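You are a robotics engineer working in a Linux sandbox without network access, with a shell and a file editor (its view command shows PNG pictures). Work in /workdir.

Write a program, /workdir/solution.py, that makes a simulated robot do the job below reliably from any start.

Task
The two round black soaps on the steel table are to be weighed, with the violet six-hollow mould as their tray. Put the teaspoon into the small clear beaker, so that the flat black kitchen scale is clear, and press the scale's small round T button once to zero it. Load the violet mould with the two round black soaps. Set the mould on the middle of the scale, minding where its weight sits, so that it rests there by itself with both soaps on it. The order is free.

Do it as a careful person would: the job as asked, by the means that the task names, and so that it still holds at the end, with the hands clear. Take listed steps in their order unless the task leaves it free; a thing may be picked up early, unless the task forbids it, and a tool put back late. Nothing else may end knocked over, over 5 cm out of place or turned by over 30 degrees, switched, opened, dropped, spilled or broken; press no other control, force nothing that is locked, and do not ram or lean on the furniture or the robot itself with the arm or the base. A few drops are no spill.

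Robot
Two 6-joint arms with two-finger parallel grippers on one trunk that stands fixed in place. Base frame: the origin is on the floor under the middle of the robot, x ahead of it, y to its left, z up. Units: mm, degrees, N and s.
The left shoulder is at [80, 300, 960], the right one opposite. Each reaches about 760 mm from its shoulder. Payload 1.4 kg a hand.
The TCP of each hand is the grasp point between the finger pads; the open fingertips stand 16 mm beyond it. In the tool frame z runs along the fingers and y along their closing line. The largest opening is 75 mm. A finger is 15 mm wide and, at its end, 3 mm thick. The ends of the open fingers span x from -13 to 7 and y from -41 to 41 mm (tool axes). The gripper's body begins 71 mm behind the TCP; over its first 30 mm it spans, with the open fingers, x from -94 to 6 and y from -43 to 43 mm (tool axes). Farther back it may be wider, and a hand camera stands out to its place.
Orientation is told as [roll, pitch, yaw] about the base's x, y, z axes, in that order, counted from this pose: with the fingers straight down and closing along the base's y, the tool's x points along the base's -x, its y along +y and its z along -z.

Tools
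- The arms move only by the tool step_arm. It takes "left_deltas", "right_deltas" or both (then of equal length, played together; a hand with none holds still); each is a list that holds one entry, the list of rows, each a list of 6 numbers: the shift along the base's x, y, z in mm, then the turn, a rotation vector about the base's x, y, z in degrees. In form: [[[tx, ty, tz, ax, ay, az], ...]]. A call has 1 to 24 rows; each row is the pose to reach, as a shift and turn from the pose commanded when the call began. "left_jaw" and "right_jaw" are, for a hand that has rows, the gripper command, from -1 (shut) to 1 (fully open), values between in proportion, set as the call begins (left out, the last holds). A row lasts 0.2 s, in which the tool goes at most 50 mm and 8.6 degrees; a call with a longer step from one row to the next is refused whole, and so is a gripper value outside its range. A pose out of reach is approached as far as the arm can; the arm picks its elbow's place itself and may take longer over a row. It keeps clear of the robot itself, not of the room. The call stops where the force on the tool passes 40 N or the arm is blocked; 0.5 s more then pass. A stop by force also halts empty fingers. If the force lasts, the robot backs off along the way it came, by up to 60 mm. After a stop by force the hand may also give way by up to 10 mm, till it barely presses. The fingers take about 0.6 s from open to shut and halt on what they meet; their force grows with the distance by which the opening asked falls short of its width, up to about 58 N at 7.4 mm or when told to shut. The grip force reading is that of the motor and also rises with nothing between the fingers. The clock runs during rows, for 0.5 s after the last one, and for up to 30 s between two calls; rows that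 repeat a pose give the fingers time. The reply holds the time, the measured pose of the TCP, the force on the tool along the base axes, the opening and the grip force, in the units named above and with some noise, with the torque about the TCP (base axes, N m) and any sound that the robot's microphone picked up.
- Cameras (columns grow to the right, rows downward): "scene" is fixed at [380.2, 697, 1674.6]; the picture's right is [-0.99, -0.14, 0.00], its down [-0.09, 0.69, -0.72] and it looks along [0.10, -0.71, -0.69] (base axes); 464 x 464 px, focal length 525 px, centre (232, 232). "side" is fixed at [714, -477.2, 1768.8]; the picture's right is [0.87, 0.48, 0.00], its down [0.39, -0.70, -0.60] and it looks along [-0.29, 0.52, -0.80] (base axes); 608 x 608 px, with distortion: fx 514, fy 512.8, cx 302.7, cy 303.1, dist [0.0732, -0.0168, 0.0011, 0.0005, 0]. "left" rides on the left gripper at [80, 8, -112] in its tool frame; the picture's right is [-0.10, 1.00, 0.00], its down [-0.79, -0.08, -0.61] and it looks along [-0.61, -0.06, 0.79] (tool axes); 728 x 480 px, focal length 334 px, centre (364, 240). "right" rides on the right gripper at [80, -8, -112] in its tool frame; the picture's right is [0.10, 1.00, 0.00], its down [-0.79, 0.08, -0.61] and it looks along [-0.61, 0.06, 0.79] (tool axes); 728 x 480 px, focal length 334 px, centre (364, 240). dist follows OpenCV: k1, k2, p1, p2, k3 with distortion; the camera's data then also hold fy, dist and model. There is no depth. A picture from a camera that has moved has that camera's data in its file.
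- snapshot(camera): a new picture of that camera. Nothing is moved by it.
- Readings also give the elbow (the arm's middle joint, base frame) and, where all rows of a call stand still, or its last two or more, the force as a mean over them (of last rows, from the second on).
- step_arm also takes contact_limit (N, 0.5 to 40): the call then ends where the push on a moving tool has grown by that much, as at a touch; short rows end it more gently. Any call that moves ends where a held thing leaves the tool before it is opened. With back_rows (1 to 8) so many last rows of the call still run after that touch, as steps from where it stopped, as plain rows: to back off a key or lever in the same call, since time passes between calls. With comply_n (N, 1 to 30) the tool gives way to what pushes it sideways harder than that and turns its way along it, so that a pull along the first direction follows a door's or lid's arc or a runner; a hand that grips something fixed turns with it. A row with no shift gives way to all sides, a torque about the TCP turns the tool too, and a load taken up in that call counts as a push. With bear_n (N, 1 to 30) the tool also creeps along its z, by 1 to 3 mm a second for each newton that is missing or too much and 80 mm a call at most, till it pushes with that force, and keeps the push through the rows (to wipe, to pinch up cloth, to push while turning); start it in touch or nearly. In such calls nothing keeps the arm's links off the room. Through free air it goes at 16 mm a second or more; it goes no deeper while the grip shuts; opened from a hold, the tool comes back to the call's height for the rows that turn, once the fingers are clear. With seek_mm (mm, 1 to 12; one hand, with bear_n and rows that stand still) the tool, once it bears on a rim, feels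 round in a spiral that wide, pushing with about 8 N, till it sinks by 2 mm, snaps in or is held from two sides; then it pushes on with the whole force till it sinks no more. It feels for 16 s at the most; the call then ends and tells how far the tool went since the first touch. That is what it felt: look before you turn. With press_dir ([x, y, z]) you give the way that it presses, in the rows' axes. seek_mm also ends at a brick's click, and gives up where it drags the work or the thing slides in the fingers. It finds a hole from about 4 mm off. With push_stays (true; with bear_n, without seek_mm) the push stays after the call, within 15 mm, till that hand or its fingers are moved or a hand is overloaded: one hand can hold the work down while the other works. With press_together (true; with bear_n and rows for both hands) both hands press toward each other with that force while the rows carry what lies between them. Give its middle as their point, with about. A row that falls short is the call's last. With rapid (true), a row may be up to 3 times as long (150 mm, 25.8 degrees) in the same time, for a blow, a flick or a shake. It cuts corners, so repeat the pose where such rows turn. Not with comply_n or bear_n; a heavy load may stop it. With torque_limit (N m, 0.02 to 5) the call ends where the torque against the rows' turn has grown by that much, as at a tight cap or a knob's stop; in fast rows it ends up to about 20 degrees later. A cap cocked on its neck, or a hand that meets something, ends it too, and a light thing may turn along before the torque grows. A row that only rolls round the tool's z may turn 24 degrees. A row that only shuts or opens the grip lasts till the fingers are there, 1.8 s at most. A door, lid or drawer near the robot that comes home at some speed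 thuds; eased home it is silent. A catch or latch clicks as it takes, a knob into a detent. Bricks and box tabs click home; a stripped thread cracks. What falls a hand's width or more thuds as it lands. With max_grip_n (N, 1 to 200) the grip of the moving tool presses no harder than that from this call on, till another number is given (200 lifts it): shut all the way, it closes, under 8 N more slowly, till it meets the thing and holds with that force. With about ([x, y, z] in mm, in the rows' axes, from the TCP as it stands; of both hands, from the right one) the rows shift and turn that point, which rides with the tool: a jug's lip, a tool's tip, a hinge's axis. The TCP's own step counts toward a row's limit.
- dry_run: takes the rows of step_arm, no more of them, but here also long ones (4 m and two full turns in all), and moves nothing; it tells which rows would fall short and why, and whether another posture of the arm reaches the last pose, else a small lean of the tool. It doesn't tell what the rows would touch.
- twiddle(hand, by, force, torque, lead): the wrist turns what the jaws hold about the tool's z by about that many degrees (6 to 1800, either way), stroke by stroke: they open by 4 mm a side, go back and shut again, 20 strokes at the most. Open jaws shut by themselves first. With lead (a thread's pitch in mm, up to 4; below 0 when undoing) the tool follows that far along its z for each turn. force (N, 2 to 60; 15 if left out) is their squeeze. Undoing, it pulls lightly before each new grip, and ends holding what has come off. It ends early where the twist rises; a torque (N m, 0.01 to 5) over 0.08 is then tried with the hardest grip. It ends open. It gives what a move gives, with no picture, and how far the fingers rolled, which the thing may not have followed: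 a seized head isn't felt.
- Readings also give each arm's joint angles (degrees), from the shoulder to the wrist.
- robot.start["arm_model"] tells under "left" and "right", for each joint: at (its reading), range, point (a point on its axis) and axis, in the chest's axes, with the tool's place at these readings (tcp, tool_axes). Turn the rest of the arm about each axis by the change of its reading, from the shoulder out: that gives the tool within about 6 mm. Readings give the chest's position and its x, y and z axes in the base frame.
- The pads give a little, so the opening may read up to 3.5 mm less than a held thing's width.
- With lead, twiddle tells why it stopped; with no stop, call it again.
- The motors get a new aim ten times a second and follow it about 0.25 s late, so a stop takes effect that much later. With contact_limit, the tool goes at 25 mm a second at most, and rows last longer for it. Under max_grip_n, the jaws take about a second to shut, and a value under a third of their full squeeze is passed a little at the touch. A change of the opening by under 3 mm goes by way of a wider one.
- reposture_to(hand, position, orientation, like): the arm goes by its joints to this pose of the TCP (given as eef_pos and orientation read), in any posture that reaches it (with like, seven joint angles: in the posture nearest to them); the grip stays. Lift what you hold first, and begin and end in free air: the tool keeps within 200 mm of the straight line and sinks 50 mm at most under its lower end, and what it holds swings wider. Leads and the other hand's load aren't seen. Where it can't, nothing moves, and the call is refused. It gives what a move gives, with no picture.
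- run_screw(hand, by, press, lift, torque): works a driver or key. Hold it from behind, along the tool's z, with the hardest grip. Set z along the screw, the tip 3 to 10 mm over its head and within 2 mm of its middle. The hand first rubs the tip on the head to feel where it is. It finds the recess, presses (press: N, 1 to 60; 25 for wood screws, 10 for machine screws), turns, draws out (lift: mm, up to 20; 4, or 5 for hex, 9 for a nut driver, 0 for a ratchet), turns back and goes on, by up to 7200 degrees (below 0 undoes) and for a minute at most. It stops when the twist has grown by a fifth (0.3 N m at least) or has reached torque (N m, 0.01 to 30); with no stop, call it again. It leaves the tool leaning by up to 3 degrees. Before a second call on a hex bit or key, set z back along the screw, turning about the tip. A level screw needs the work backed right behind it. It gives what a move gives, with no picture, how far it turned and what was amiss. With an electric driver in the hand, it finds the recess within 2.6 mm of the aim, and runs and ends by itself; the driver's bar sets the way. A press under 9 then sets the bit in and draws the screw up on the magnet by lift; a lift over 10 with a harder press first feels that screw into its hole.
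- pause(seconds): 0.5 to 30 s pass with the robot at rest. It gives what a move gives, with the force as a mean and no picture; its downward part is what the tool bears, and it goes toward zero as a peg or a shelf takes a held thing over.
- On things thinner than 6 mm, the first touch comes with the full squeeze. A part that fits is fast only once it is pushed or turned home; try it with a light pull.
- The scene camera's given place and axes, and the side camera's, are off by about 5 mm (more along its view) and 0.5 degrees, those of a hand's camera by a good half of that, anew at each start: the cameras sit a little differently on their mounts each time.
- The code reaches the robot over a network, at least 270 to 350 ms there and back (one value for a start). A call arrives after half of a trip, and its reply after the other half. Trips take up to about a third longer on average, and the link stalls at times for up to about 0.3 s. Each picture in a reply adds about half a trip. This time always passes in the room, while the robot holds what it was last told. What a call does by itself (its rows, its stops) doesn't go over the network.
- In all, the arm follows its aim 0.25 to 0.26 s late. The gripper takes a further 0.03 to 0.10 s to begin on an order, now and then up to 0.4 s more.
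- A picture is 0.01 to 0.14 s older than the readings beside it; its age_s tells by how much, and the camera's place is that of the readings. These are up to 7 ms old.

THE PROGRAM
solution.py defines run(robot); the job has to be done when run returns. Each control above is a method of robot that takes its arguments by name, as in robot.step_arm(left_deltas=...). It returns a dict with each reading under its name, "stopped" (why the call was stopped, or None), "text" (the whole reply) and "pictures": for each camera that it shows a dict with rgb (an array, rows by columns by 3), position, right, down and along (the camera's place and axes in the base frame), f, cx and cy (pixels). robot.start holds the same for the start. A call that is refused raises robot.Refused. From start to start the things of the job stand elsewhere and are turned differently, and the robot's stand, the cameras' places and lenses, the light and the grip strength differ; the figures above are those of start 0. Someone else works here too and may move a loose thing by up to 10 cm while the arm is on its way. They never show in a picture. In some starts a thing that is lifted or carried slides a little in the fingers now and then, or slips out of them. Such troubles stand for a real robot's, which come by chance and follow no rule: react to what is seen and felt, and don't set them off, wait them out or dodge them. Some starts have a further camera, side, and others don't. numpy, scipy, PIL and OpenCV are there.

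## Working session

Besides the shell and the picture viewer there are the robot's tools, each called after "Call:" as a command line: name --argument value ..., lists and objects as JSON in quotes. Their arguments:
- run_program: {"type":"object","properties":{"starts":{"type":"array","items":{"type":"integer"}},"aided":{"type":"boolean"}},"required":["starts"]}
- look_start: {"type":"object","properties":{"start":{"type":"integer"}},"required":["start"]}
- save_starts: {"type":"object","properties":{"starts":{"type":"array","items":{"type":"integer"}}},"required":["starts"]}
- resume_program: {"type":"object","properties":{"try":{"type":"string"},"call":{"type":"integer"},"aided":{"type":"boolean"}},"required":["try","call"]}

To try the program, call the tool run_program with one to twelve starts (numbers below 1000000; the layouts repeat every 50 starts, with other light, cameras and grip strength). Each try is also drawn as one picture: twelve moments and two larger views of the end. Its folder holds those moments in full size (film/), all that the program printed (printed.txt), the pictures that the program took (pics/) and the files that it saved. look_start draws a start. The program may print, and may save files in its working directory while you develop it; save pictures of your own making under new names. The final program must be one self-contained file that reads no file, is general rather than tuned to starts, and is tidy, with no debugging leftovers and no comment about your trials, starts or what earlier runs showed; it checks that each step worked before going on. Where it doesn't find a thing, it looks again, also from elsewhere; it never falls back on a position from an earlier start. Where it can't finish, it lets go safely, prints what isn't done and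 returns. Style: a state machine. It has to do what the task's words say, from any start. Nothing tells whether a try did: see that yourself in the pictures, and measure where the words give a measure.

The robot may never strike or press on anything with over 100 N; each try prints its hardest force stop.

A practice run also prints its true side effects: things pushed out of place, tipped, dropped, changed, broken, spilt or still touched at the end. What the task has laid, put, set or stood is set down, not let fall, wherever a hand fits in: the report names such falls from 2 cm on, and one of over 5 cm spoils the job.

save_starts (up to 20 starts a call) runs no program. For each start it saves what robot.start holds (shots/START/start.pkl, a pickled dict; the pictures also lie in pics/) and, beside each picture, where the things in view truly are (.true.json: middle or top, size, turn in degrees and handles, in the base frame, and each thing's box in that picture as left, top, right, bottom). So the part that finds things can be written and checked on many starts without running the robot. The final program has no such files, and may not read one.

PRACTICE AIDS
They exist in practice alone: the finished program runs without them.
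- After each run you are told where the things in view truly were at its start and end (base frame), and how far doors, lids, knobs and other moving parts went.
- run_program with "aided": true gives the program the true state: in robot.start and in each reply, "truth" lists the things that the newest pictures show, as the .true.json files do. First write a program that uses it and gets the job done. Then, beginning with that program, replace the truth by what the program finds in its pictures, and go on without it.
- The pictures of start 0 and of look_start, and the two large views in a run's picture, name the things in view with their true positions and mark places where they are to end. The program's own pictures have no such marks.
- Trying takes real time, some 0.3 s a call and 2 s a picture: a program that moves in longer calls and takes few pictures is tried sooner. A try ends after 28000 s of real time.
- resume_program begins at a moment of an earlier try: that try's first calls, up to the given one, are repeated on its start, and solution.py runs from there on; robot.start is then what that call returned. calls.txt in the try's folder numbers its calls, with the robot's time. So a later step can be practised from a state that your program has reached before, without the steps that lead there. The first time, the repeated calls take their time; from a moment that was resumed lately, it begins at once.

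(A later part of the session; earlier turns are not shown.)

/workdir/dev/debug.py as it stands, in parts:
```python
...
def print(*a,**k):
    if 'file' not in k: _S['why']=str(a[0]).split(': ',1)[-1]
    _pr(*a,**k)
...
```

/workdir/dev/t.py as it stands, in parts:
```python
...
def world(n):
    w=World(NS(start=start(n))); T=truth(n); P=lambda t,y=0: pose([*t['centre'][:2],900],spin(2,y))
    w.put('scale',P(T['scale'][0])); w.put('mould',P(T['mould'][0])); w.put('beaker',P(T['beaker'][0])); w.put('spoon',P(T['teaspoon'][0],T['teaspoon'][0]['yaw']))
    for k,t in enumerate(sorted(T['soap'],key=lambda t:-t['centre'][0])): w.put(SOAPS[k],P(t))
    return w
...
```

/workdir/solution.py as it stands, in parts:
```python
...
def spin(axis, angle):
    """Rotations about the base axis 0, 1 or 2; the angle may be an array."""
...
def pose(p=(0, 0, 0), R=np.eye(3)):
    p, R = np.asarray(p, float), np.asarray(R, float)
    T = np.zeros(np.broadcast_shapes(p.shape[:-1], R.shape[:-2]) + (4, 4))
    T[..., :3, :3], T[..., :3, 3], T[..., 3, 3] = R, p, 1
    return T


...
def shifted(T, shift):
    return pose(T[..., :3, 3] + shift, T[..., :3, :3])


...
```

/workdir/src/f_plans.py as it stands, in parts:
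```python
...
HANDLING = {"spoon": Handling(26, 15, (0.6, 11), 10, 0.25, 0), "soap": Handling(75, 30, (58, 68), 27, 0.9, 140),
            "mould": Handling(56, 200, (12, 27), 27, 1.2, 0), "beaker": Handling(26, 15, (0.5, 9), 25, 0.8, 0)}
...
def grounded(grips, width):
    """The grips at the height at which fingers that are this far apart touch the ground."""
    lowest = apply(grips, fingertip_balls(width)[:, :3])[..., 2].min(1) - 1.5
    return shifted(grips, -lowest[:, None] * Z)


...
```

```bash
cd /workdir; cat src/f_plans.py
```

```text
# ---------------------------------------------------------------- plans
# A grip is the hand's pose in the frame of the thing that it takes.

Handling = namedtuple("Handling", "opening squeeze widths near weight climb")
HANDLING = {"spoon": Handling(26, 15, (0.6, 11), 10, 0.25, 0), "soap": Handling(75, 30, (58, 68), 27, 0.9, 140),
            "mould": Handling(56, 200, (12, 27), 27, 1.2, 0), "beaker": Handling(26, 15, (0.5, 9), 25, 0.8, 0)}
HOVER = 50


def grounded(grips, width):
    """The grips at the height at which fingers that are this far apart touch the ground."""
    lowest = apply(grips, fingertip_balls(width)[:, :3])[..., 2].min(1) - 1.5
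    return shifted(grips, -lowest[:, None] * Z)


def spoon_holds(overturned):
    """Ways to hold the spoon, their costs in firmness, how low it lies there (0 to 1), and which are on its handle.

    Fingers that lean to the side or close askew hardly catch the handle's low end."""
    along, flip, pitch, lean = combinations([-5, -20, -30, -40], [0, 180], np.linspace(-20, 55, 11), [-20, -10, 0, 10, 20])
    holds = grounded(pinch(along[:, None] * X, spin(0, lean) @ hand_turn(flip, pitch), [0, 0, 12]), 9)
    low = np.interp(along, [-40, -30, -20, -5], [0, 0, 0, 0.2] if overturned else [1, 0.35, 0.1, 0])
    costs = 2 * low + 2 * (along > -10) + (1 + 2 * low) * (lean / 7) ** 2 + (np.maximum(pitch - 35, 0) / 6) ** 2
    return holds, costs, low, along < -10


def rolled(hold, overturned):
    """The spoon is bent: once it has rolled onto its edge in leaning fingers, its bowl swings aside and up."""
    lean = np.degrees(np.arctan(hold.frame[1, 2] / hold.frame[1, 1]))
    if abs(lean) < 5 or overturned:
        raise Setback("the spoon has rolled in the fingers")
    pivot = apply(inverse(hold.frame), 12 * Z)
    swing = pinch(pivot, spin(2, -11 * np.sign(lean)) @ spin(1, -6), pivot)
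    return hold._replace(frame=hold.frame @ swing, origin=hold.origin @ swing)


def spoon_drops(beaker, holds):
    """For each hold: hand poses with the spoon, bowl down, over the beaker and in it, and what each costs."""
    toward, lean, roll = combinations(np.arange(0, 360, 45), [0, 10, 20], np.arange(0, 360, 15))
    toward, lean, roll = (v[(lean > 0) | (toward == 0)] for v in (toward, lean, roll))
    R = spin(2, toward) @ spin(1, 90 - lean) @ spin(0, roll)
    inside = pinch(beaker + (7 + 40 * np.cos(np.radians(lean)))[:, None] * Z, R, [30, 0, 8]) @ holds[:, None]
    short_by = np.maximum(apply(holds, 12 * Z)[:, 0] + 40, 0) * 0.45
    above = pinch(beaker + 142 * Z, R, [48, 0, 8]) @ holds[:, None]
    return above, shifted(inside, short_by[:, None, None] * Z), (lean / 10) ** 2


def insertions(world, arm, holds):
    above, inside, cost = spoon_drops(world.place("beaker")[:3, 3], holds)
    return above, inside, cost + strain(arm, world.room("spoon"), whole_hand(26), above, inside)


def plan_insertion(world, arm):
    """The poses of the hand that holds the spoon: over the beaker, and with the spoon standing in it."""
    above, inside, costs = (each[0] for each in insertions(world, arm, inverse(arm.held.frame)[None]))
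    if not np.isfinite(costs.min()):
        raise Setback("the beaker is out of reach with this grip")
    return above[costs.argmin()], inside[costs.argmin()]


def relay_spots(world):
    """Poses in which the spoon may be laid down on the scale, clear of its edges and its button."""
    x, y, yaw = combinations(np.arange(-60, 61, 30), np.arange(-50, 51, 25), np.arange(0, 360, 15))
    spots = pose(np.c_[x, y, 0 * x + 18], spin(2, yaw))
    spine = apply(spots, np.linspace([-66, 0, 0], [58, 0, 0], 7))
    safe = (gap_to(SIZES["scale"], spine - 999 * Z) < -8) & (np.linalg.norm(spine - BUTTON, axis=-1) > 32)
    return world.place("scale") @ spots[safe.all(1)]


def plan_spoon(world, failed):
    """The arm, its grip and opening, how it then holds the spoon, and where it lays it down again.

    The last is None if that hold gets it into the beaker. Fingers that close askew turn the spoon.
    Of leaning fingers the lower one starts nearer to it, as the upper one would pass over it.
    Grips like those that have failed are less welcome."""
    holds, firmness, low, on_handle = spoon_holds(world.overturned("spoon"))
    arms, room, spots = list(world.arms.values()), world.room("spoon"), relay_spots(world)
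    glass = Room(-np.inf, [(world.place("beaker"), "beaker")])

    def strains(poses, width):
        costs = np.stack([strain(arm, room, hand_balls(width), poses, shifted(poses, 25 * Z)) for arm in arms], -2)
        near = np.isfinite(costs).any(-2)
        gaps = np.full(near.shape, np.inf)
        gaps[near] = np.min([glass.gap(shifted(poses[near], up * Z), whole_hand(width)) for up in (0, 15, 30)], 0)
        return costs + np.maximum(18 - gaps[..., None, :], 0) ** 2 / 4

    finish = np.full((len(arms), len(holds)), np.inf)
    finish[:, on_handle] = [insertions(world, arm, holds[on_handle])[2].min(1) for arm in arms]
    onward, on_spots = finish, strains(spots[:, None] @ holds, 24)
    for _ in range(3):
        relaid = 12 + on_spots + (on_spots + firmness + onward).min((1, 2))[:, None, None]
        onward = np.minimum(finish, relaid.min(0))
    best = (np.inf,)
    for skew in (0, -15, 15, -30, 30, -45, 45):
        opening = HANDLING["spoon"].opening + 10 * ("spoon" in world.faint)
        toward_upper_finger = 0.7 * (opening - 8) * holds[:, 2, 1, None] * holds[:, :3, 1]
        opening += 0.4 * abs(skew)
        grips = pose(R=spin(2, skew)) @ grounded(shifted(holds, toward_upper_finger), opening)
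        costs = strains(world.place("spoon") @ grips, opening) + firmness + (1 + 12 * low) * (skew / 13) ** 2
        costs += relaid.min(0) if skew else onward
        tips = apply(inverse(world.place("scale")) @ world.place("spoon") @ grips, fingertip_balls(opening)[:, :3])
        costs += 2 * np.maximum(16 - np.linalg.norm(tips - BUTTON, axis=-1).min(1), 0)
        for grip in failed:
            costs += 5 * (np.abs(grips - grip)[:, :3, :3].max((1, 2)) < 0.12)
        a, g = np.unravel_index(costs.argmin(), costs.shape)
        if costs[a, g] < best[0]:
            spot = None if not skew and finish[a, g] <= onward[a, g] else spots[relaid[:, a, g].argmin()]
            best = costs[a, g], arms[a], grips[g], opening, holds[g], spot
    if not np.isfinite(best[0]):
        raise Setback("no hand can get the spoon into the beaker from where it lies")
    return best[1:]


def on_tray(world, name):
    """Where a soap is in the mould's frame, with x pointing away from the robot."""
    mould = world.place("mould")
    return apply(inverse(mould @ facing_robot(mould)), world.place(name)[:3, 3])


def stray_soaps(world):
    """The soaps that do not lie near a crossing of the mould's middle rib, where two are in balance."""
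    places = {name: on_tray(world, name) for name in SOAPS}
    return [name for name, (x, y, _) in places.items() if np.hypot(x - 10, abs(y) - 39.5) > 22]


def soap_spot(world, name):
    """How well a soap can be placed on the mould's middle rib, beside the other one, and where."""
    mould = world.place("mould") @ facing_robot(world.place("mould"))
    other = SOAPS[1 - SOAPS.index(name)]
    there = on_tray(world, other)
    if not world.on_mould(other):
        there = np.array([10, np.copysign(39.5, there[1]), 30])
    spots = np.linspace([10, -79, 30], [10, 79, 30], 17)
    crowding = np.maximum(77 - np.linalg.norm((spots - there)[:, :2], axis=1), 0)
    costs = 10 * crowding + 0.4 * np.abs(spots[:, 1] + there[1]) + np.abs(np.abs(spots[:, 1]) - 39.5)
    return costs.min(), apply(mould, spots[costs.argmin()])


def plan_soap(world, name, spot):
    """The arm, its grip and the soap's pose on the spot."""
    turned, tilt = np.meshgrid(np.arange(-75, 76, 5), np.arange(15, 61, 5))
    room, frame, best = world.room(name), world.place(name), (np.inf,)
    for arm in world.arms.values():
        ends = [pinch(16.5 * Z, hand_turn(heading(point - arm.chain.base) + turned, tilt), [-2, 0, 8])
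                for point in (frame[:3, 3], spot)]
        ends = [frame @ pose(R=spin(2, -heading(frame[:3, 0]))) @ ends[0], shifted(ends[1], spot)]
        take, leave = (strain(arm, room, whole_hand(75), T, shifted(T, HOVER * Z)) + np.abs(turned) / 30 for T in ends)
        costs = take.min(1) + leave.min(1) + np.abs(tilt[:, 0] - 28) / 8
        k = costs.argmin()
        if costs[k] < best[0]:
            grip = inverse(frame) @ ends[0][k, take[k].argmin()]
            best = costs[k], arm, grip, ends[1][k, leave[k].argmin()] @ inverse(grip)
    if not np.isfinite(best[0]):
        raise Setback(f"no hand can bring {name} to the mould")
    return best[1:]


def facing_robot(mould):
    """The turn of the mould's frame, none or half, after which its x points away from the robot."""
    return pose(R=spin(2, 0 if mould[0, 0] > 0 else 180))


def crowding(mould, beakers):
    """By how much a beaker at each of these places lacks 12 mm of room beside the mould."""
    return np.maximum(12 + SIZES["beaker"][0] - gap_to(SIZES["mould"], apply(inverse(mould), beakers) - 999 * Z), 0)


def plan_mould(world, beaker_stays=True):
    """The arm, its grip on a wall between two hollows and the mould's pose on the pan."""
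    mould, scale = world.place("mould"), world.place("scale")
    wall, tilt = combinations([-39.5, 39.5], np.arange(40, 61, 5))
    grips = facing_robot(mould) @ pose(np.c_[0 * wall - 46.5, wall, 0 * wall + 25], hand_turn(0, tilt))
    aside, yaw = combinations(np.arange(0, -31, -3), np.arange(0, 51, 5))
    goals = scale @ pose(PAN + np.c_[0 * aside - 2, aside, 0 * aside], spin(2, yaw)) @ facing_robot(mould)
    cost = np.abs(aside) * 0.7 + np.abs(yaw - 10) / 10 + np.abs(tilt - 48)[:, None] / 5
    lack = crowding(goals, world.place("beaker")[:3, 3])
    cost = cost + (1.5 * lack + 99 * (lack > 12) if beaker_stays else 0.2 * lack)
    room, best = world.room("mould", "spoon", *([] if beaker_stays else ["beaker", *SOAPS])), (np.inf,)
    take, leave, balls = mould @ grips, goals @ grips[:, None], whole_hand(56)
    for arm in world.arms.values():
        costs = cost + strain(arm, room, balls, take, shifted(take, HOVER * Z))[:, None]
        costs += strain(arm, room, balls, leave, shifted(leave, 25 * Z))
        g, k = np.unravel_index(costs.argmin(), costs.shape)
        if costs[g, k] < best[0]:
            best = costs[g, k], arm, grips[g], goals[k]
    if not np.isfinite(best[0]):
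        raise Setback("no hand can bring the mould to the scale")
    return best[1:]


def beaker_spot(world, leeway):
    """A better pose close by for a beaker that is in the way of the mould or of a fallen spoon, else None."""
    beaker = world.place("beaker")
    shifts = np.vstack([ring(0 * Z, radius)[:-1:4] for radius in np.arange(0, max(leeway, 0) + 1, 5)])
    spots = beaker[:3, 3] + shifts
    costs = 0.2 * np.linalg.norm(shifts, axis=1) + 0.5 * np.maximum(spots[:, 0] - 640, 0)
    costs += 3 * crowding(plan_mould(world, beaker_stays=False)[2], spots)
    costs += 3 * np.maximum(35 - world.over("scale", spots), 0)
    if "spoon" in world.known & world.fallen:
        costs += np.maximum(110 - np.linalg.norm((spots - world.place("spoon")[:3, 3])[:, :2], axis=1), 0)
    return shifted(beaker, shifts[costs.argmin()]) if costs.min() < costs[0] - 18 else None


def plan_beaker(world, goal):
    """The arm and its grip on the rim with which the beaker can be set at the goal, if there are any."""
    side, turned, tilt = combinations([-1, 1], np.arange(-60, 61, 10), np.arange(10, 46, 5))
    frame, best = world.place("beaker"), (np.inf, None, None)
    for arm in world.arms.values():
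        toward = heading(frame[:3, 3] - arm.chain.base) - heading(frame[:3, 0]) + turned
        grips = pinch(spin(2, toward) @ Y * 33.5 * side[:, None] + 84 * Z, hand_turn(toward, tilt), [-2, 0, 8])
        costs = np.abs(turned) / 30 + tilt / 8 + strain(
            arm, world.room("beaker"), whole_hand(26), frame @ grips, shifted(frame @ grips, HOVER * Z), goal @ grips)
        if costs.min() < best[0]:
            best = costs.min(), arm, grips[costs.argmin()]
    return best[1:]


def plan_button(world):
    """The arm, and the pose in the scale's frame in which its shut fingertips touch the T button."""
    turned, tilt = combinations(np.arange(-45, 46, 15), np.arange(10, 51, 5))
    scale, best = world.place("scale"), (np.inf,)
    for arm in world.arms.values():
        toward = heading(apply(scale, BUTTON) - arm.chain.base) - heading(scale[:3, 0]) + turned
        touches = pinch(BUTTON, hand_turn(toward, tilt), [5, 0, 16])
        T = scale @ touches
        costs = np.abs(turned) / 30 + tilt / 5 + strain(arm, world.room(), hand_balls(0), T, shifted(T, HOVER * Z))
        if costs.min() < best[0]:
            best = costs.min(), arm, touches[costs.argmin()]
    if not np.isfinite(best[0]):
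        raise Setback("no hand reaches the T button")
    return best[1:]
```

```bash
cd /workdir; cat src/g_job.py
```

```text
# ---------------------------------------------------------------- moving, looking, taking and setting down

class Worker:
    """The skills that the job is made of."""

    def __init__(self, robot):
        self.world = World(robot)
        self.arms = list(self.world.arms.values())

    def other(self, arm):
        return self.arms[1 - self.arms.index(arm)]

    def balls(self, arm, width=0.0):
        balls = whole_hand(max(arm.width, width))
        return np.vstack([balls, moved_balls(arm.held.frame, body_balls(arm.held.name))]) if arm.held else balls

    def travel(self, arm, goal, opening=75):
        jaw = {} if arm.held else {"jaw": opening}
        arm.go(route(arm, goal, self.world.room(), self.balls(arm, *jaw.values()), 25 if arm.held else 38), **jaw)
        self.check_hold(arm)

    def lift_off(self, arm):
        T = arm.true_pose()
        arm.go(arm.joints_for(np.array([arm.raised(T, height) for height in (12, 24, 36, HOVER)])))

    def park(self, arm):
        """Out of the way, at the same joint readings each time."""
        if not arm.parked:
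            side = np.sign(arm.chain.base[1])
            q = arm.chain.joints(pose([290, 340 * side, TABLE + 165], hand_turn(10 * side, 12)))
            self.travel(arm, arm.true_pose(q))
            arm.parked = True

    def stand_back(self):
        for arm in self.arms:
            self.park(arm)

    def turn_to(self, arm, point, swing, distance):
        self.travel(arm, viewpoint(arm, point, self.world.room(), self.balls(arm, 75), swing, distance))

    def calibrate(self, arm):
        """Learn from a picture of the mould where this hand truly is."""
        world = self.world
        for swing in (0, 25, -25):
            self.park(self.other(arm))
            mould = world.place("mould")[:3, 3]
            self.turn_to(arm, mould + [0, 0.2 * (arm.chain.base[1] - mould[1]), 20], swing, 300)
            view = world.picture(arm.hand)
            if world.spot("mould") and world.track(view, "mould", coarse=True):
                return
        raise Setback(f"the {arm.hand} hand does not see the mould")

    def lookouts(self, name):
        """Where to look for a thing: where it was, where the fixed cameras suggest, then all over the table."""
        world, places = self.world, []
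        if name in world.belief.part:
            last = world.place(name)[:3, 3]
            yield from ((last, 0), (last, -25 * np.sign(last[1])))
        for view in world.overview(fresh=name in world.belief.part):
            places += world.candidates(view, name, *WORK_AREA)[:1]
        yield from ((T[:3, 3], 0) for _, T, _ in sorted(places, key=lambda match: -match[0]))
        yield from ((np.array([x, y, TABLE]), 0) for y in (380, 220, 60, -100, -260, -420) for x in (480, 640))

    def look_for(self, name, point, swing):
        """Whether the nearer hand's camera finds a thing round this point."""
        arm = min(self.arms, key=lambda arm: np.linalg.norm(point - arm.chain.base))
        self.park(self.other(arm))
        self.turn_to(arm, point + SIZES[kind_of(name)][3] / 2 * Z, swing, 290)
        view, seen = self.world.look(arm.hand)
        return name in seen or self.world.search(view, name, point, (170, 170))

    def find(self, name):
        if not any(self.look_for(name, *lookout) for lookout in self.lookouts(name)):
            raise Setback(f"the {name} is not to be seen")

    def refresh(self, *names):
        """Make sure that these things are still where they were."""
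        seen = set().union(*(self.world.check(view) for view in self.world.overview()))
        for name in names:
            if name not in seen:
                self.find(name)

    def confirm(self, arm, name):
        """Make sure with the hand's camera that a thing is where it was, give or take a nudge."""
        view, seen = self.world.look(arm.hand)
        if name not in seen | self.world.faint:
            self.world.belief.loosen(name, [5, 5, 4 * (name not in SOAPS)])
            if not self.world.track(view, name, reach=24):
                raise Setback(f"the {name} is not where it was", name)

    def check_hold(self, arm):
        if arm.held:
            name = arm.held.name
            narrowest, widest = HANDLING[kind_of(name)].widths
            if not narrowest <= arm.width <= widest:
                raise Setback(f"the {name} is not held well ({arm.width:.1f} mm)", name)

    def take(self, arm, name, grip, opening=None, hold=None):
        """Come over a thing, make sure of its place, go down and shut the fingers."""
        world, how = self.world, HANDLING[kind_of(name)]
        self.travel(arm, arm.raised(world.place(name) @ grip, HOVER), opening or how.opening)
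        self.confirm(arm, name)
        if arm.margin(world.place(name) @ grip) < -1:
            raise Setback(f"the {name} lies out of reach for this grip")
        close = max(how.near, 60 - (grip @ arm.mount)[2, 3])
        arm.settle(arm.raised(world.place(name) @ grip, close), within=2.5)
        self.confirm(arm, name)
        goal = world.place(name) @ grip
        arm.settle(world.place(name) @ shifted(grip, how.near * Z))
        if name == "spoon":
            arm.move(shifted(goal, -3 * Z), 5, touching=True)
            sinking = abs(goal[2, 1]) * (arm.width - 9) / 2
            arm.move(shifted(goal, -(5 + sinking) * Z), 5, touching=True, jaw=18, max_grip_n=how.squeeze)
        else:
            arm.move(goal, 8)
            arm.move(goal, 8, touching=True)
        miss = twist_between(arm.true_pose(), goal)
        if abs(miss[2]) > (9 if name == "spoon" else 6):
            raise Setback(f"the fingers do not get down round the {name}", name)
        arm.set_jaw(0, max_grip_n=how.squeeze)
        hold = grip if hold is None else hold
        hold = nudged(hold, np.r_[0, 0, -miss[2] * (name != "spoon"), 0, 0, 0])
        arm.held = Hold(name, inverse(hold), goal @ inverse(hold))
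        world.known.discard(name)
        self.check_hold(arm)
        arm.load = (how.weight, arm.held.frame[:3, 3])

    def carry(self, arm, goal, clearance, checked=True):
        """Bring the held thing over the goal, level and no higher than it has to be."""
        begin, end, room = arm.true_pose(), goal @ inverse(arm.held.frame), self.world.room()
        begin = pose(begin[:3, 3], (arm.held.origin @ inverse(arm.held.frame))[:3, :3])
        way = twist_between(begin, end) * [1, 1, 0, 1, 1, 1]
        line = np.array([nudged(begin, way * share) for share in np.linspace(0, 1, 25)])
        for lift in max(end[2, 3] - begin[2, 3], 0) + np.arange(1, HANDLING[kind_of(arm.held.name)].climb + 2, 4):
            if room.gap(shifted(line, (lift + 2) * Z), self.balls(arm)).min() > 0:
                break
        for T, speed in ((line[0], 8), (line[-1], 11)):
            arm.move(arm.raised(T, lift + clearance, 0), speed)
            if checked:
                self.check_hold(arm)

    def set_down(self, arm, goal):
        """Lower the held thing till it stands at the goal, let go and lift the hand off."""
        name, target = arm.held.name, goal @ inverse(arm.held.frame)
        arm.move(arm.raised(target, max(arm.true_pose()[2, 3] - target[2, 3], 12), 0), 8)
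        arm.move(shifted(target, -1 * Z), 4, touching=True)
        arm.load = NO_LOAD
        arm.move(shifted(target, -2 * Z), 4, touching=True)
        self.let_go(arm, HANDLING[kind_of(name)].opening)
        self.world.put(name, goal)
        self.lift_off(arm)

    def put_back(self, arm):
        """Set the held thing down where it was taken. False if it has fallen out of the fingers."""
        name, frame, origin = arm.held
        strayed = length(twist_between(arm.true_pose() @ frame, origin))
        if "left the tool" in str(arm.reply["stopped"]) or arm.width < 0.3:
            self.let_go(arm, HANDLING[kind_of(name)].opening)
            self.world.put(name, arm.true_pose() @ frame, 12.0)
            self.world.fallen.add(name)
            return False
        if strayed > 40:
            if name == "spoon":
                arm.go(route(arm, arm.raised(origin @ inverse(frame), 20), self.world.room(), self.balls(arm), 20))
            else:
                self.carry(arm, origin, 15, checked=False)
        self.set_down(arm, origin)
        return True

    def let_go(self, arm, opening):
        arm.held, arm.load = None, NO_LOAD
        arm.set_jaw(opening)


# ---------------------------------------------------------------- the job

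MOST_TRIES = 14


class Job(Worker):
    """The state machine. A state does one step, checks it and gives the next state."""

    def __init__(self, robot):
        super().__init__(robot)
        self.achieved, self.doubted, self.failed_grips = set(), set(), []
        self.leeway, self.mould_spot = 40.0, None

    def mould_is_set(self):
        there = apply(inverse(self.world.place("scale")), self.world.place("mould")[:3, 3])
        return self.mould_spot is not None and np.linalg.norm((there - self.mould_spot)[:2]) < 14

    def undone(self):
        """What is still to be done, in words, each with the state that does it, if any can."""
        if "survey" not in self.achieved:
            return [("the whole job: its things are not all found", self.survey)]
        for_spoon = self.make_room if "spoon" in self.world.known else self.seek_spoon
        steps = [("spoon in beaker" in self.achieved, "putting the spoon into the beaker: it does not show there",
                  None if "spoon off scale" in self.achieved else for_spoon),
                 ("zero" in self.achieved, "zeroing the scale", self.zero_scale),
                 (not stray_soaps(self.world), "loading the mould with both soaps", self.load_soap),
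                 (self.mould_is_set(), "setting the mould on the middle of the scale", self.set_mould),
                 ("inspection" in self.achieved, "the last check", self.inspect)]
        return [(words, state) for done, words, state in steps if not done]

    def choose(self):
        return next((state for _, state in self.undone() if state), None)

    def rise(self):
        for arm in self.arms:
            arm.move(pose(arm.reading[:3, 3] * [1, 1, 0] + (TABLE + 125) * Z, hand_turn(0, 12)), 30)
        return self.survey

    def survey(self):
        self.stand_back()
        if not self.world.spot("mould"):
            self.find("mould")
        for arm, names in zip(self.arms, (("scale", "beaker"), SOAPS)):
            self.calibrate(arm)
            for name in names:
                self.find(name)
        self.achieved.add("survey")
        return self.choose()

    def seek_spoon(self):
        """Look for the spoon on the scale from close by, then round it, and last in the beaker."""
        world = self.world
        world.faint.discard("spoon")
        middle = world.place("scale")[:3, 3]
        last = world.place("spoon")[:3, 3] if "spoon" in world.belief.part else None
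        near = last is not None and world.over("scale", last) < 15
        for point, swing in ((last if near else middle, 0), (middle, -25), (middle, 25)):
            if self.look_for("spoon", point, swing):
                return self.choose()
            if swing:
                self.stand_back()
                world.overview()
                if world.spot_spoon():
                    return self.choose()
        if last is None:
            raise Setback("the spoon is not to be seen")
        self.achieved.add("spoon off scale")
        if world.over("beaker", last) < 40 and world.spoon_shows_in_beaker():
            self.achieved.add("spoon in beaker")
        return self.choose()

    def make_room(self):
        """A beaker that is in the way is set aside, by no more than the leeway in all."""
        world = self.world
        goal = beaker_spot(world, self.leeway)
        arm, grip = (None, None) if goal is None else plan_beaker(world, goal)
        if arm:
            self.park(self.other(arm))
            self.take(arm, "beaker", grip)
            self.leeway -= np.linalg.norm((goal - arm.held.origin)[:2, 3])
            self.carry(arm, goal, 10)
            self.set_down(arm, goal)
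            self.find("beaker")
        return self.clear_scale

    def clear_scale(self):
        """Take the spoon, and either turn it on the scale for a better grip or bring it to the beaker."""
        world = self.world
        arm, grip, opening, hold, spot = plan_spoon(world, self.failed_grips)
        self.failed_grips.append(grip)
        self.park(self.other(arm))
        self.take(arm, "spoon", grip, opening, hold)
        arm.move(arm.raised(arm.true_pose(), 25), 10)
        self.check_hold(arm)
        if arm.width < 4.3:
            world.fallen.add("spoon")
            if spot is None:
                arm.held = rolled(arm.held, world.overturned("spoon"))
        if spot is None:
            return self.insert_spoon
        self.travel(arm, shifted(spot @ hold, 25 * Z))
        world.look(arm.hand)
        self.set_down(arm, spot)
        self.failed_grips.pop()
        world.known.discard("spoon")
        return self.seek_spoon

    def insert_spoon(self):
        world = self.world
        arm = next(arm for arm in self.arms if arm.held)
        above, inside = plan_insertion(world, arm)
        self.travel(arm, above)
        if not any(world.track(view, "beaker") for view in world.overview()):
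            was = world.place("beaker")
            self.find("beaker")
            if np.linalg.norm((world.place("beaker") - was)[:2, 3]) > 8:
                if beaker_spot(world, self.leeway) is not None:
                    raise Setback("the beaker has been moved to where the mould is to go")
                return self.insert_spoon
            self.park(self.other(arm))
            above, inside = plan_insertion(world, arm)
            self.travel(arm, above)
        arm.settle(above, 10, within=2.5)
        self.check_hold(arm)
        arm.move(inside, 12)
        arm.move(inside, 12, touching=True)
        self.check_hold(arm)
        self.let_go(arm, 32)
        away = [8 * Z, 16 * Z, *np.linspace(18 * Z, 28 * Z - 55 * inside[:3, 2], 5)]
        world.put("spoon", world.place("beaker"))
        world.known.discard("spoon")
        arm.go(arm.joints_for(shifted(inside, np.array(away))))
        return self.check_beaker

    def check_beaker(self):
        self.stand_back()
        self.world.overview()
        self.find("beaker")
        if not self.world.spoon_shows_in_beaker():
            raise Setback("the spoon does not show in the beaker")
        self.achieved.add("spoon in beaker")
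        return self.choose()

    def zero_scale(self):
        world = self.world
        self.refresh("scale", "beaker")
        arm, touch = plan_button(world)
        self.park(self.other(arm))
        self.travel(arm, arm.raised(world.place("scale") @ touch, HOVER), 40)
        self.confirm(arm, "scale")
        arm.settle(shifted(world.place("scale") @ touch, 20 * Z), within=2.5)
        self.confirm(arm, "scale")
        arm.set_jaw(0, max_grip_n=15)
        touch = world.place("scale") @ touch
        clicks = arm.clicks
        arm.settle(shifted(touch, 11 * Z))
        for depth in (11, 18):
            if arm.clicks == clicks:
                arm.move(shifted(touch, -depth * Z), 6, touching=True)
        if arm.clicks > clicks:
            self.achieved.add("zero")
        self.lift_off(arm)
        world.belief.loosen("scale", [2, 2, 1])
        if arm.clicks == clicks:
            raise Setback("the T button did not click", "scale")
        return self.choose()

    def load_soap(self):
        world = self.world
        self.refresh("mould", *SOAPS)
        spots = {name: soap_spot(world, name) for name in stray_soaps(world)}
        if not spots:
            return self.choose()
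        name = min(spots, key=lambda name: spots[name][0] - world.place(name)[0, 3] / 100)
        arm, grip, goal = plan_soap(world, name, spots[name][1])
        on_mould = inverse(world.place("mould")) @ goal
        self.park(self.other(arm))
        self.take(arm, name, grip)
        self.carry(arm, goal, 18)
        self.confirm(arm, "mould")
        self.set_down(arm, world.place("mould") @ on_mould)
        world.belief.loosen("mould", [1.5, 1.5, 1])
        self.confirm(arm, name)
        return self.choose()

    def set_mould(self):
        world = self.world
        self.refresh(*THINGS[:-1])
        if stray_soaps(world):
            return self.choose()
        arm, grip, goal = plan_mould(world)
        on_scale = inverse(world.place("scale")) @ goal
        self.park(self.other(arm))
        self.take(arm, "mould", grip)
        self.mould_spot = None
        riders = {name: inverse(arm.held.origin) @ world.place(name) for name in SOAPS}
        world.known -= set(SOAPS)
        weights = [HANDLING["mould"].weight] + [HANDLING["soap"].weight] * 2
        middle = np.average([10 * Z] + [T[:3, 3] + 12 * Z for T in riders.values()], 0, weights)
        arm.load = (sum(weights), apply(arm.held.frame, middle))
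        self.carry(arm, goal, 26)
        self.refresh()
        goal = world.place("scale") @ on_scale
        self.set_down(arm, goal)
        for name, T in riders.items():
            world.put(name, goal @ T)
        self.mould_spot = on_scale[:3, 3]
        return self.inspect

    def inspect(self):
        self.world.belief.loosen("scale", [2, 2, 1])
        for name in ("mould", "scale", *SOAPS, "beaker"):
            self.find(name)
        self.stand_back()
        if self.mould_is_set() and not stray_soaps(self.world):
            self.achieved.add("inspection")
        return self.choose()

    def clear_hands(self):
        """Put back what is held and draw the hands back."""
        for arm in self.arms:
            if arm.held:
                self.doubted.add(arm.held.name)
                if not self.put_back(arm):
                    self.doubted |= {"mould", "scale", *SOAPS}
            if arm.true_pose()[2, 3] < TABLE + 90:
                self.lift_off(arm)
        self.stand_back()

    def recover(self):
        """Start afresh with empty hands, and look again at what is in doubt."""
        self.clear_hands()
        self.world.known -= self.doubted & {"spoon"}
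        self.refresh()
        doubted, self.doubted = self.doubted, set()
        for name in THINGS[:-1]:
            if name in doubted:
                self.find(name)
        return self.choose()

    def give_up(self):
        try:
            self.clear_hands()
        except (Setback, self.world.robot.Refused):
            for arm in self.arms:
                self.let_go(arm, 75)

    def run(self):
        state, tries = self.rise, Counter()
        while state:
            tries[state] += 1
            try:
                state = state() if tries[state] <= MOST_TRIES else self.give_up()
            except (Setback, self.world.robot.Refused) as setback:
                print(f"{state.__name__}: {setback}")
                self.doubted.update(getattr(setback, "doubted", ()))
                state = self.recover
        print("\n".join("Not done: " + words for words, _ in self.undone()) or "Done.")


def run(robot):
    Job(robot).run()
```

```bash
cd /workdir; python3 - <<'E'
import glob,collections
T=collections.defaultdict(lambda:[0,0,0])
for f in glob.glob('runs/028_start*/res.txt'):
    for l in open(f):
        p=l.split()
        if p[0]=='x': continue
        b,al,fl,pi,le=map(float,p[:5]); was=float(p[6]); w=float(p[9])
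        k=0 if w>4.3 else 1 if w>0.7 else 2
        T[('bias',abs(le),b)][k]+=1
        T[('along',abs(le),al)][k]+=1
        T[('pitch',abs(le),pi)][k]+=1
for k in sorted(T): print(k,T[k])
E
cat dev/debug.py; cat dev/mk.sh; cat dev/sm.py
```

```text
('along', 10.0, -40.0) [4, 2, 0]
('along', 10.0, -30.0) [17, 3, 0]
('along', 10.0, -20.0) [7, 1, 0]
('along', 20.0, -40.0) [4, 5, 10]
('along', 20.0, -30.0) [18, 30, 4]
('along', 20.0, -20.0) [7, 20, 0]
('bias', 10.0, 0.0) [10, 1, 0]
('bias', 10.0, 0.7) [9, 2, 0]
('bias', 10.0, 1.2) [9, 3, 0]
('bias', 20.0, 0.0) [11, 18, 5]
('bias', 20.0, 0.7) [12, 16, 4]
('bias', 20.0, 1.2) [6, 21, 5]
('pitch', 10.0, 20.0) [8, 1, 0]
('pitch', 10.0, 30.0) [5, 1, 0]
('pitch', 10.0, 40.0) [5, 3, 0]
('pitch', 10.0, 50.0) [10, 1, 0]
('pitch', 20.0, 10.0) [5, 6, 3]
('pitch', 20.0, 20.0) [3, 8, 2]
('pitch', 20.0, 30.0) [6, 15, 3]
('pitch', 20.0, 40.0) [6, 13, 3]
('pitch', 20.0, 50.0) [9, 13, 3]


# ===== development harness
import pickle, traceback, time as _time
np.set_printoptions(precision=1,suppress=True,linewidth=200)
_L=open('log.txt','w'); _S={'n':0,'t':0,'truth':{},'call':0}
def _log(*a): print(f"{_S['t']:6.1f} c{_S['call']}",*a,file=_L,flush=True)
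SPY=False
_TN={'spoon':'teaspoon'}
def _truth(name,near):
    c=[t for t in _S['truth'].get(_TN.get(name,kind_of(name)),[]) if 'centre' in t]
    return min(c,key=lambda t:np.linalg.norm(np.array(t['centre'])-near)) if c else None
class _R:
    def __init__(s,r): s.r=r; s.start=r.start; s.Refused=r.Refused
    def snapshot(s,camera):
        r=s.r.snapshot(camera=camera); _S['n']+=1; _S['call']+=1; _S['truth']={}
        for t in r.get('truth',[]): _S['truth'].setdefault(t['name'].split()[-1],[]).append(t)
        return r
    def step_arm(s,**k):
        r=s.r.step_arm(**k); _S['t']=r['t']; _S['call']+=1
        x=[l for l in r['text'].split('\n') if any(w in l for w in('heard','reach','short'))]
        if x or r['stopped']: _log('   !!',r['stopped'],x)
        return r
def _wrap(cls,name,after=None,before=None):
    f=getattr(cls,name)
    def g(s,*a,**k):
        if before: before(s,*a,**k)
        r=f(s,*a,**k)
        if after: after(s,r,*a,**k)
        return r
    g.__name__=name; setattr(cls,name,g)
for _n in [n for n,f in vars(Job).items() if callable(f) and n not in('__init__','run','choose','mould_is_set','undone','clear_hands')]:
    _wrap(Job,_n,before=lambda s,*a,_n=_n,**k:_log('=====',_n,_S.get('why','') if _n=='recover' else ''))
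_pr=print
def print(*a,**k):
    if 'file' not in k: _S['why']=str(a[0]).split(': ',1)[-1]
    _pr(*a,**k)
_wrap(World,'spoon_shows_in_beaker',lambda w,r:_log('   in beaker',r))
_wrap(World,'spot_spoon',lambda w,r:_log('   spot_spoon',r,*([w.place('spoon')[:3,3],round(heading(w.place('spoon')[:3,0])),_truth('spoon',0)] if r else [])))
for _n in ('find','take','carry','set_down','calibrate'):
    _wrap(Worker,_n,before=lambda s,*a,_n=_n,**k:_log(' --',_n,*[x.hand if isinstance(x,Arm) else x for x in a if isinstance(x,(str,Arm))]))
def _moved(s,r,path,**k):
    T=s.true_pose(); m=twist_between(s.chain.tool(path[-1]),s.reading)
    _log(f'   {s.hand[0]} {len(path)}r',T[:3,3].round(),f'tilt {np.degrees(np.arccos(-T[2,2])):.0f} miss',m[:3],f'{np.linalg.norm(m[3:]):.1f} w {s.width} F {np.linalg.norm(s.force):.0f} mg {s.chain.margin(path).min():.0f}','T' if k.get('touching') else '',*([np.round(x,1) for x in(path[-1]-s.q,s.lag)] if abs(m[:3]).max()>9 else []))
_wrap(Arm,'follow',_moved)
def _spy(s,r,*a,**k):
    if s.held and 'truth' in s.robot.start:
        s.robot.snapshot(camera='side'); T=s.true_pose()@s.held.frame; c=apply(T,[0,0,SIZES[kind_of(s.held.name)][3]/2]); t=_truth(s.held.name,c)
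        if t: _log('      held',s.held.name,'in hand off',(np.array(t['centre'])-c)@T[:3,:3],'yaw',t.get('yaw'),round(heading(T[:3,0])),'tilt',t.get('tilt'),round(np.degrees(np.arccos(T[2,2]))),'w',s.width)
if SPY: _wrap(Arm,"step",_spy)
_wrap(Arm,'set_jaw',lambda s,r,w,**k:_log(f'   {s.hand[0]} jaw {w} -> {s.width}'))
def _pic(w,v,camera):
    v.n=_S['n']; _log(f'  pic {v.n} {camera}')
    pickle.dump(dict(camera=camera,cam=v.camera(),rgb=cv2.imencode('.jpg',v.rgb.astype(np.uint8),[1,95])[1],free=cv2.imencode('.png',v.free)[1],focal=v.focal,centre=v.centre,distortion=v.distortion,truth=_S['truth'],
        places={n:w.place(n) for n in THINGS if n in w.belief.part},known=set(w.known),arms={h:(a.true_pose(),a.width,a.held and tuple(a.held)) for h,a in w.arms.items()}),open(f'v{v.n:03d}.pkl','wb'))
_wrap(World,'picture',_pic)
def _tr(w,r,v,name,**k):
    if not hasattr(v,'last'): return
    o,c,found,seen,miss=v.last; del v.last
    if seen.sum()<12: return
    P=w.place(name); t=_truth(name,P[:3,3]); e=''
    if t: e=f"err {P[:2,3]-t['centre'][:2]}"+(f" {wrap(heading(P[:3,0])-t['yaw'],360 if name=='spoon' else 90):.0f}" if name in('spoon','mould','scale') else '')
    _log(f"      {'ok ' if r else 'NO '}{name} {found.sum()}/{seen.sum()}={found.sum()/seen.sum():.2f} s{v.surprise:.0f} {e}")
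_wrap(World,'track',_tr)
_wrap(World,'candidates',lambda w,r,v,name,*a:_log('      cand',name,[(round(float(s),2),T[:3,3].round().tolist()) for s,T,_ in r[:3]]))
_ps=plan_spoon
def plan_spoon(w,*a):
    r=_ps(w,*a); G=spoon_holds(False)[0]; k=np.abs(G-r[3]).sum((1,2)).argmin(); c=combinations([-5, -20, -30, -40], [0, 180], np.linspace(-20, 55, 11), np.arange(-20, 21, 10))
    _log('   PLAN along,flip,pitch,lean',[int(x[k]) for x in c],'skew',round(twist_between(r[3],r[1])[5]),'relay' if r[4] is not None else '','over' if w.overturned('spoon') else ''); return r
def run(robot):
    try: Job(_R(robot)).run()
    except Exception: _log(traceback.format_exc()); print(traceback.format_exc()[-700:])
    _log('end')
#!/bin/bash
cd /workdir; cat src/[a-g]_*.py $@ > solution.py
[ -n "$1" ] && sed -i 's/^        if share < needed or /        self.surprise = float(twist @ inverse(spread) @ twist); self.last = (outline, nudged(camera, twist), found, seen, miss)\n&/' solution.py
python3 -m pyflakes solution.py 2>/dev/null; python3 -c "import solution"
import sys,glob,re
for d in sorted(glob.glob(f'/workdir/runs/{sys.argv[1]}_start*'),key=lambda s:int(s.split('start')[1])):
    L=open(d+'/log.txt').read().split('\n'); out=[]; last={}
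    for l in L:
        if 'PLAN' in l: out.append('P'+re.sub(r'[ ]','',l.split('lean')[1]).replace('skew0',''))
        m=re.search(r'([lr]) jaw 0 -> (\S+)',l)
        if m: out.append(m[1]+m[2])
        if '!!' in l: out.append(re.sub(r".*!! |None |heard: |[\[\]']",'',l)[:50])
        if 'recover' in l: out.append('<'+l.split('recover')[1].strip()[:45]+'>')
        m=re.search(r'held (\w+).* off \[(.*)\] yaw (\S+) (\S+) tilt (\S+) (\S+)',l)
        if m and m[5]!='None':
            t=abs(float(m[5])-float(m[6])); 
            if t>3.5 and abs(t-last.get(m[1],0))>2.5: out.append(f'{m[1]}~{t:.0f}'); last[m[1]]=t
        if 'Error' in l: out.append(l)
    print(d.split('start')[1],L[-2].split()[0],'s:',' '.join(out)[:int(sys.argv[2]) if len(sys.argv)>2 else 420])
```

```bash
cd /workdir/dev; ./p <<'E'
sub('f_plans.py','''        opening = HANDLING["spoon"].opening + 10 * ("spoon" in world.faint)
        toward_upper_finger = 0.7 * (opening - 8) * holds[:, 2, 1, None] * holds[:, :3, 1]
        opening += 0.4 * abs(skew)
        grips = pose(R=spin(2, skew)) @ grounded(shifted(holds, toward_upper_finger), opening)
''','''        opening = HANDLING["spoon"].opening + 10 * ("spoon" in world.faint) + 0.4 * abs(skew)
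        grips = pose(R=spin(2, skew)) @ grounded(holds, opening)
''','''    Of leaning fingers the lower one starts nearer to it, as the upper one would pass over it.
''','')
E
tail -3 ../solution.py; cat lg.sh; cat show.py | head -40
```

```text
built
    try: Job(_R(robot)).run()
    except Exception: _log(traceback.format_exc()); print(traceback.format_exc()[-700:])
    _log('end')
#!/bin/bash
# lg.sh run [from-pattern] [lines]: compact log
f=$(ls -d /workdir/runs/$1*/ | head -1)log.txt
awk -v p="${2:-.}" '$0~p{f=1} f' $f | sed -E 's/^ *([0-9]+)\.[0-9] c[0-9]+ +/\1 /; s/\. +/ /g; s/\[ +/[/g; s/ +/ /g' | awk '/ (ok|NO) /{ $1=""; printf " |%s",$0; next} {printf "\n%s",$0}' | sed -E 's/ [0-9]+\/([0-9]+)=0?/ n\1 /g; s/ err//g' | head -${3:-80} | cut -c1-260
# show.py cols size run:n:thing[:r] ... crops with the believed outline
from lib import *
from mont import montage
g=load_src('a_core.py','b_view.py','c_room.py','d_things.py')
ims=[]
for a in sys.argv[3:]:
    run,n,name,*r=a.split(':'); run=run.replace('.','_start'); v,d=saved(g,run,int(n)); name=name.replace('_',' '); P=d['places'][name]; c=v.camera()
    v.rgb[v.free==0]*=.75
    L=[g['apply'](P,e.points) for e in g['KINDS'][name.split()[0]].outline(g['apply'](g['inverse'](P),c[:3,3]))]
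    im=crop(v,c,P[:3,3]+[0,0,10],float(r[0]) if r else 90,int(sys.argv[2]),L); cv2.putText(im,a,(4,14),0,.45,(0,255,0)); ims.append(im)
montage(ims,'m.png',int(sys.argv[1]))
```

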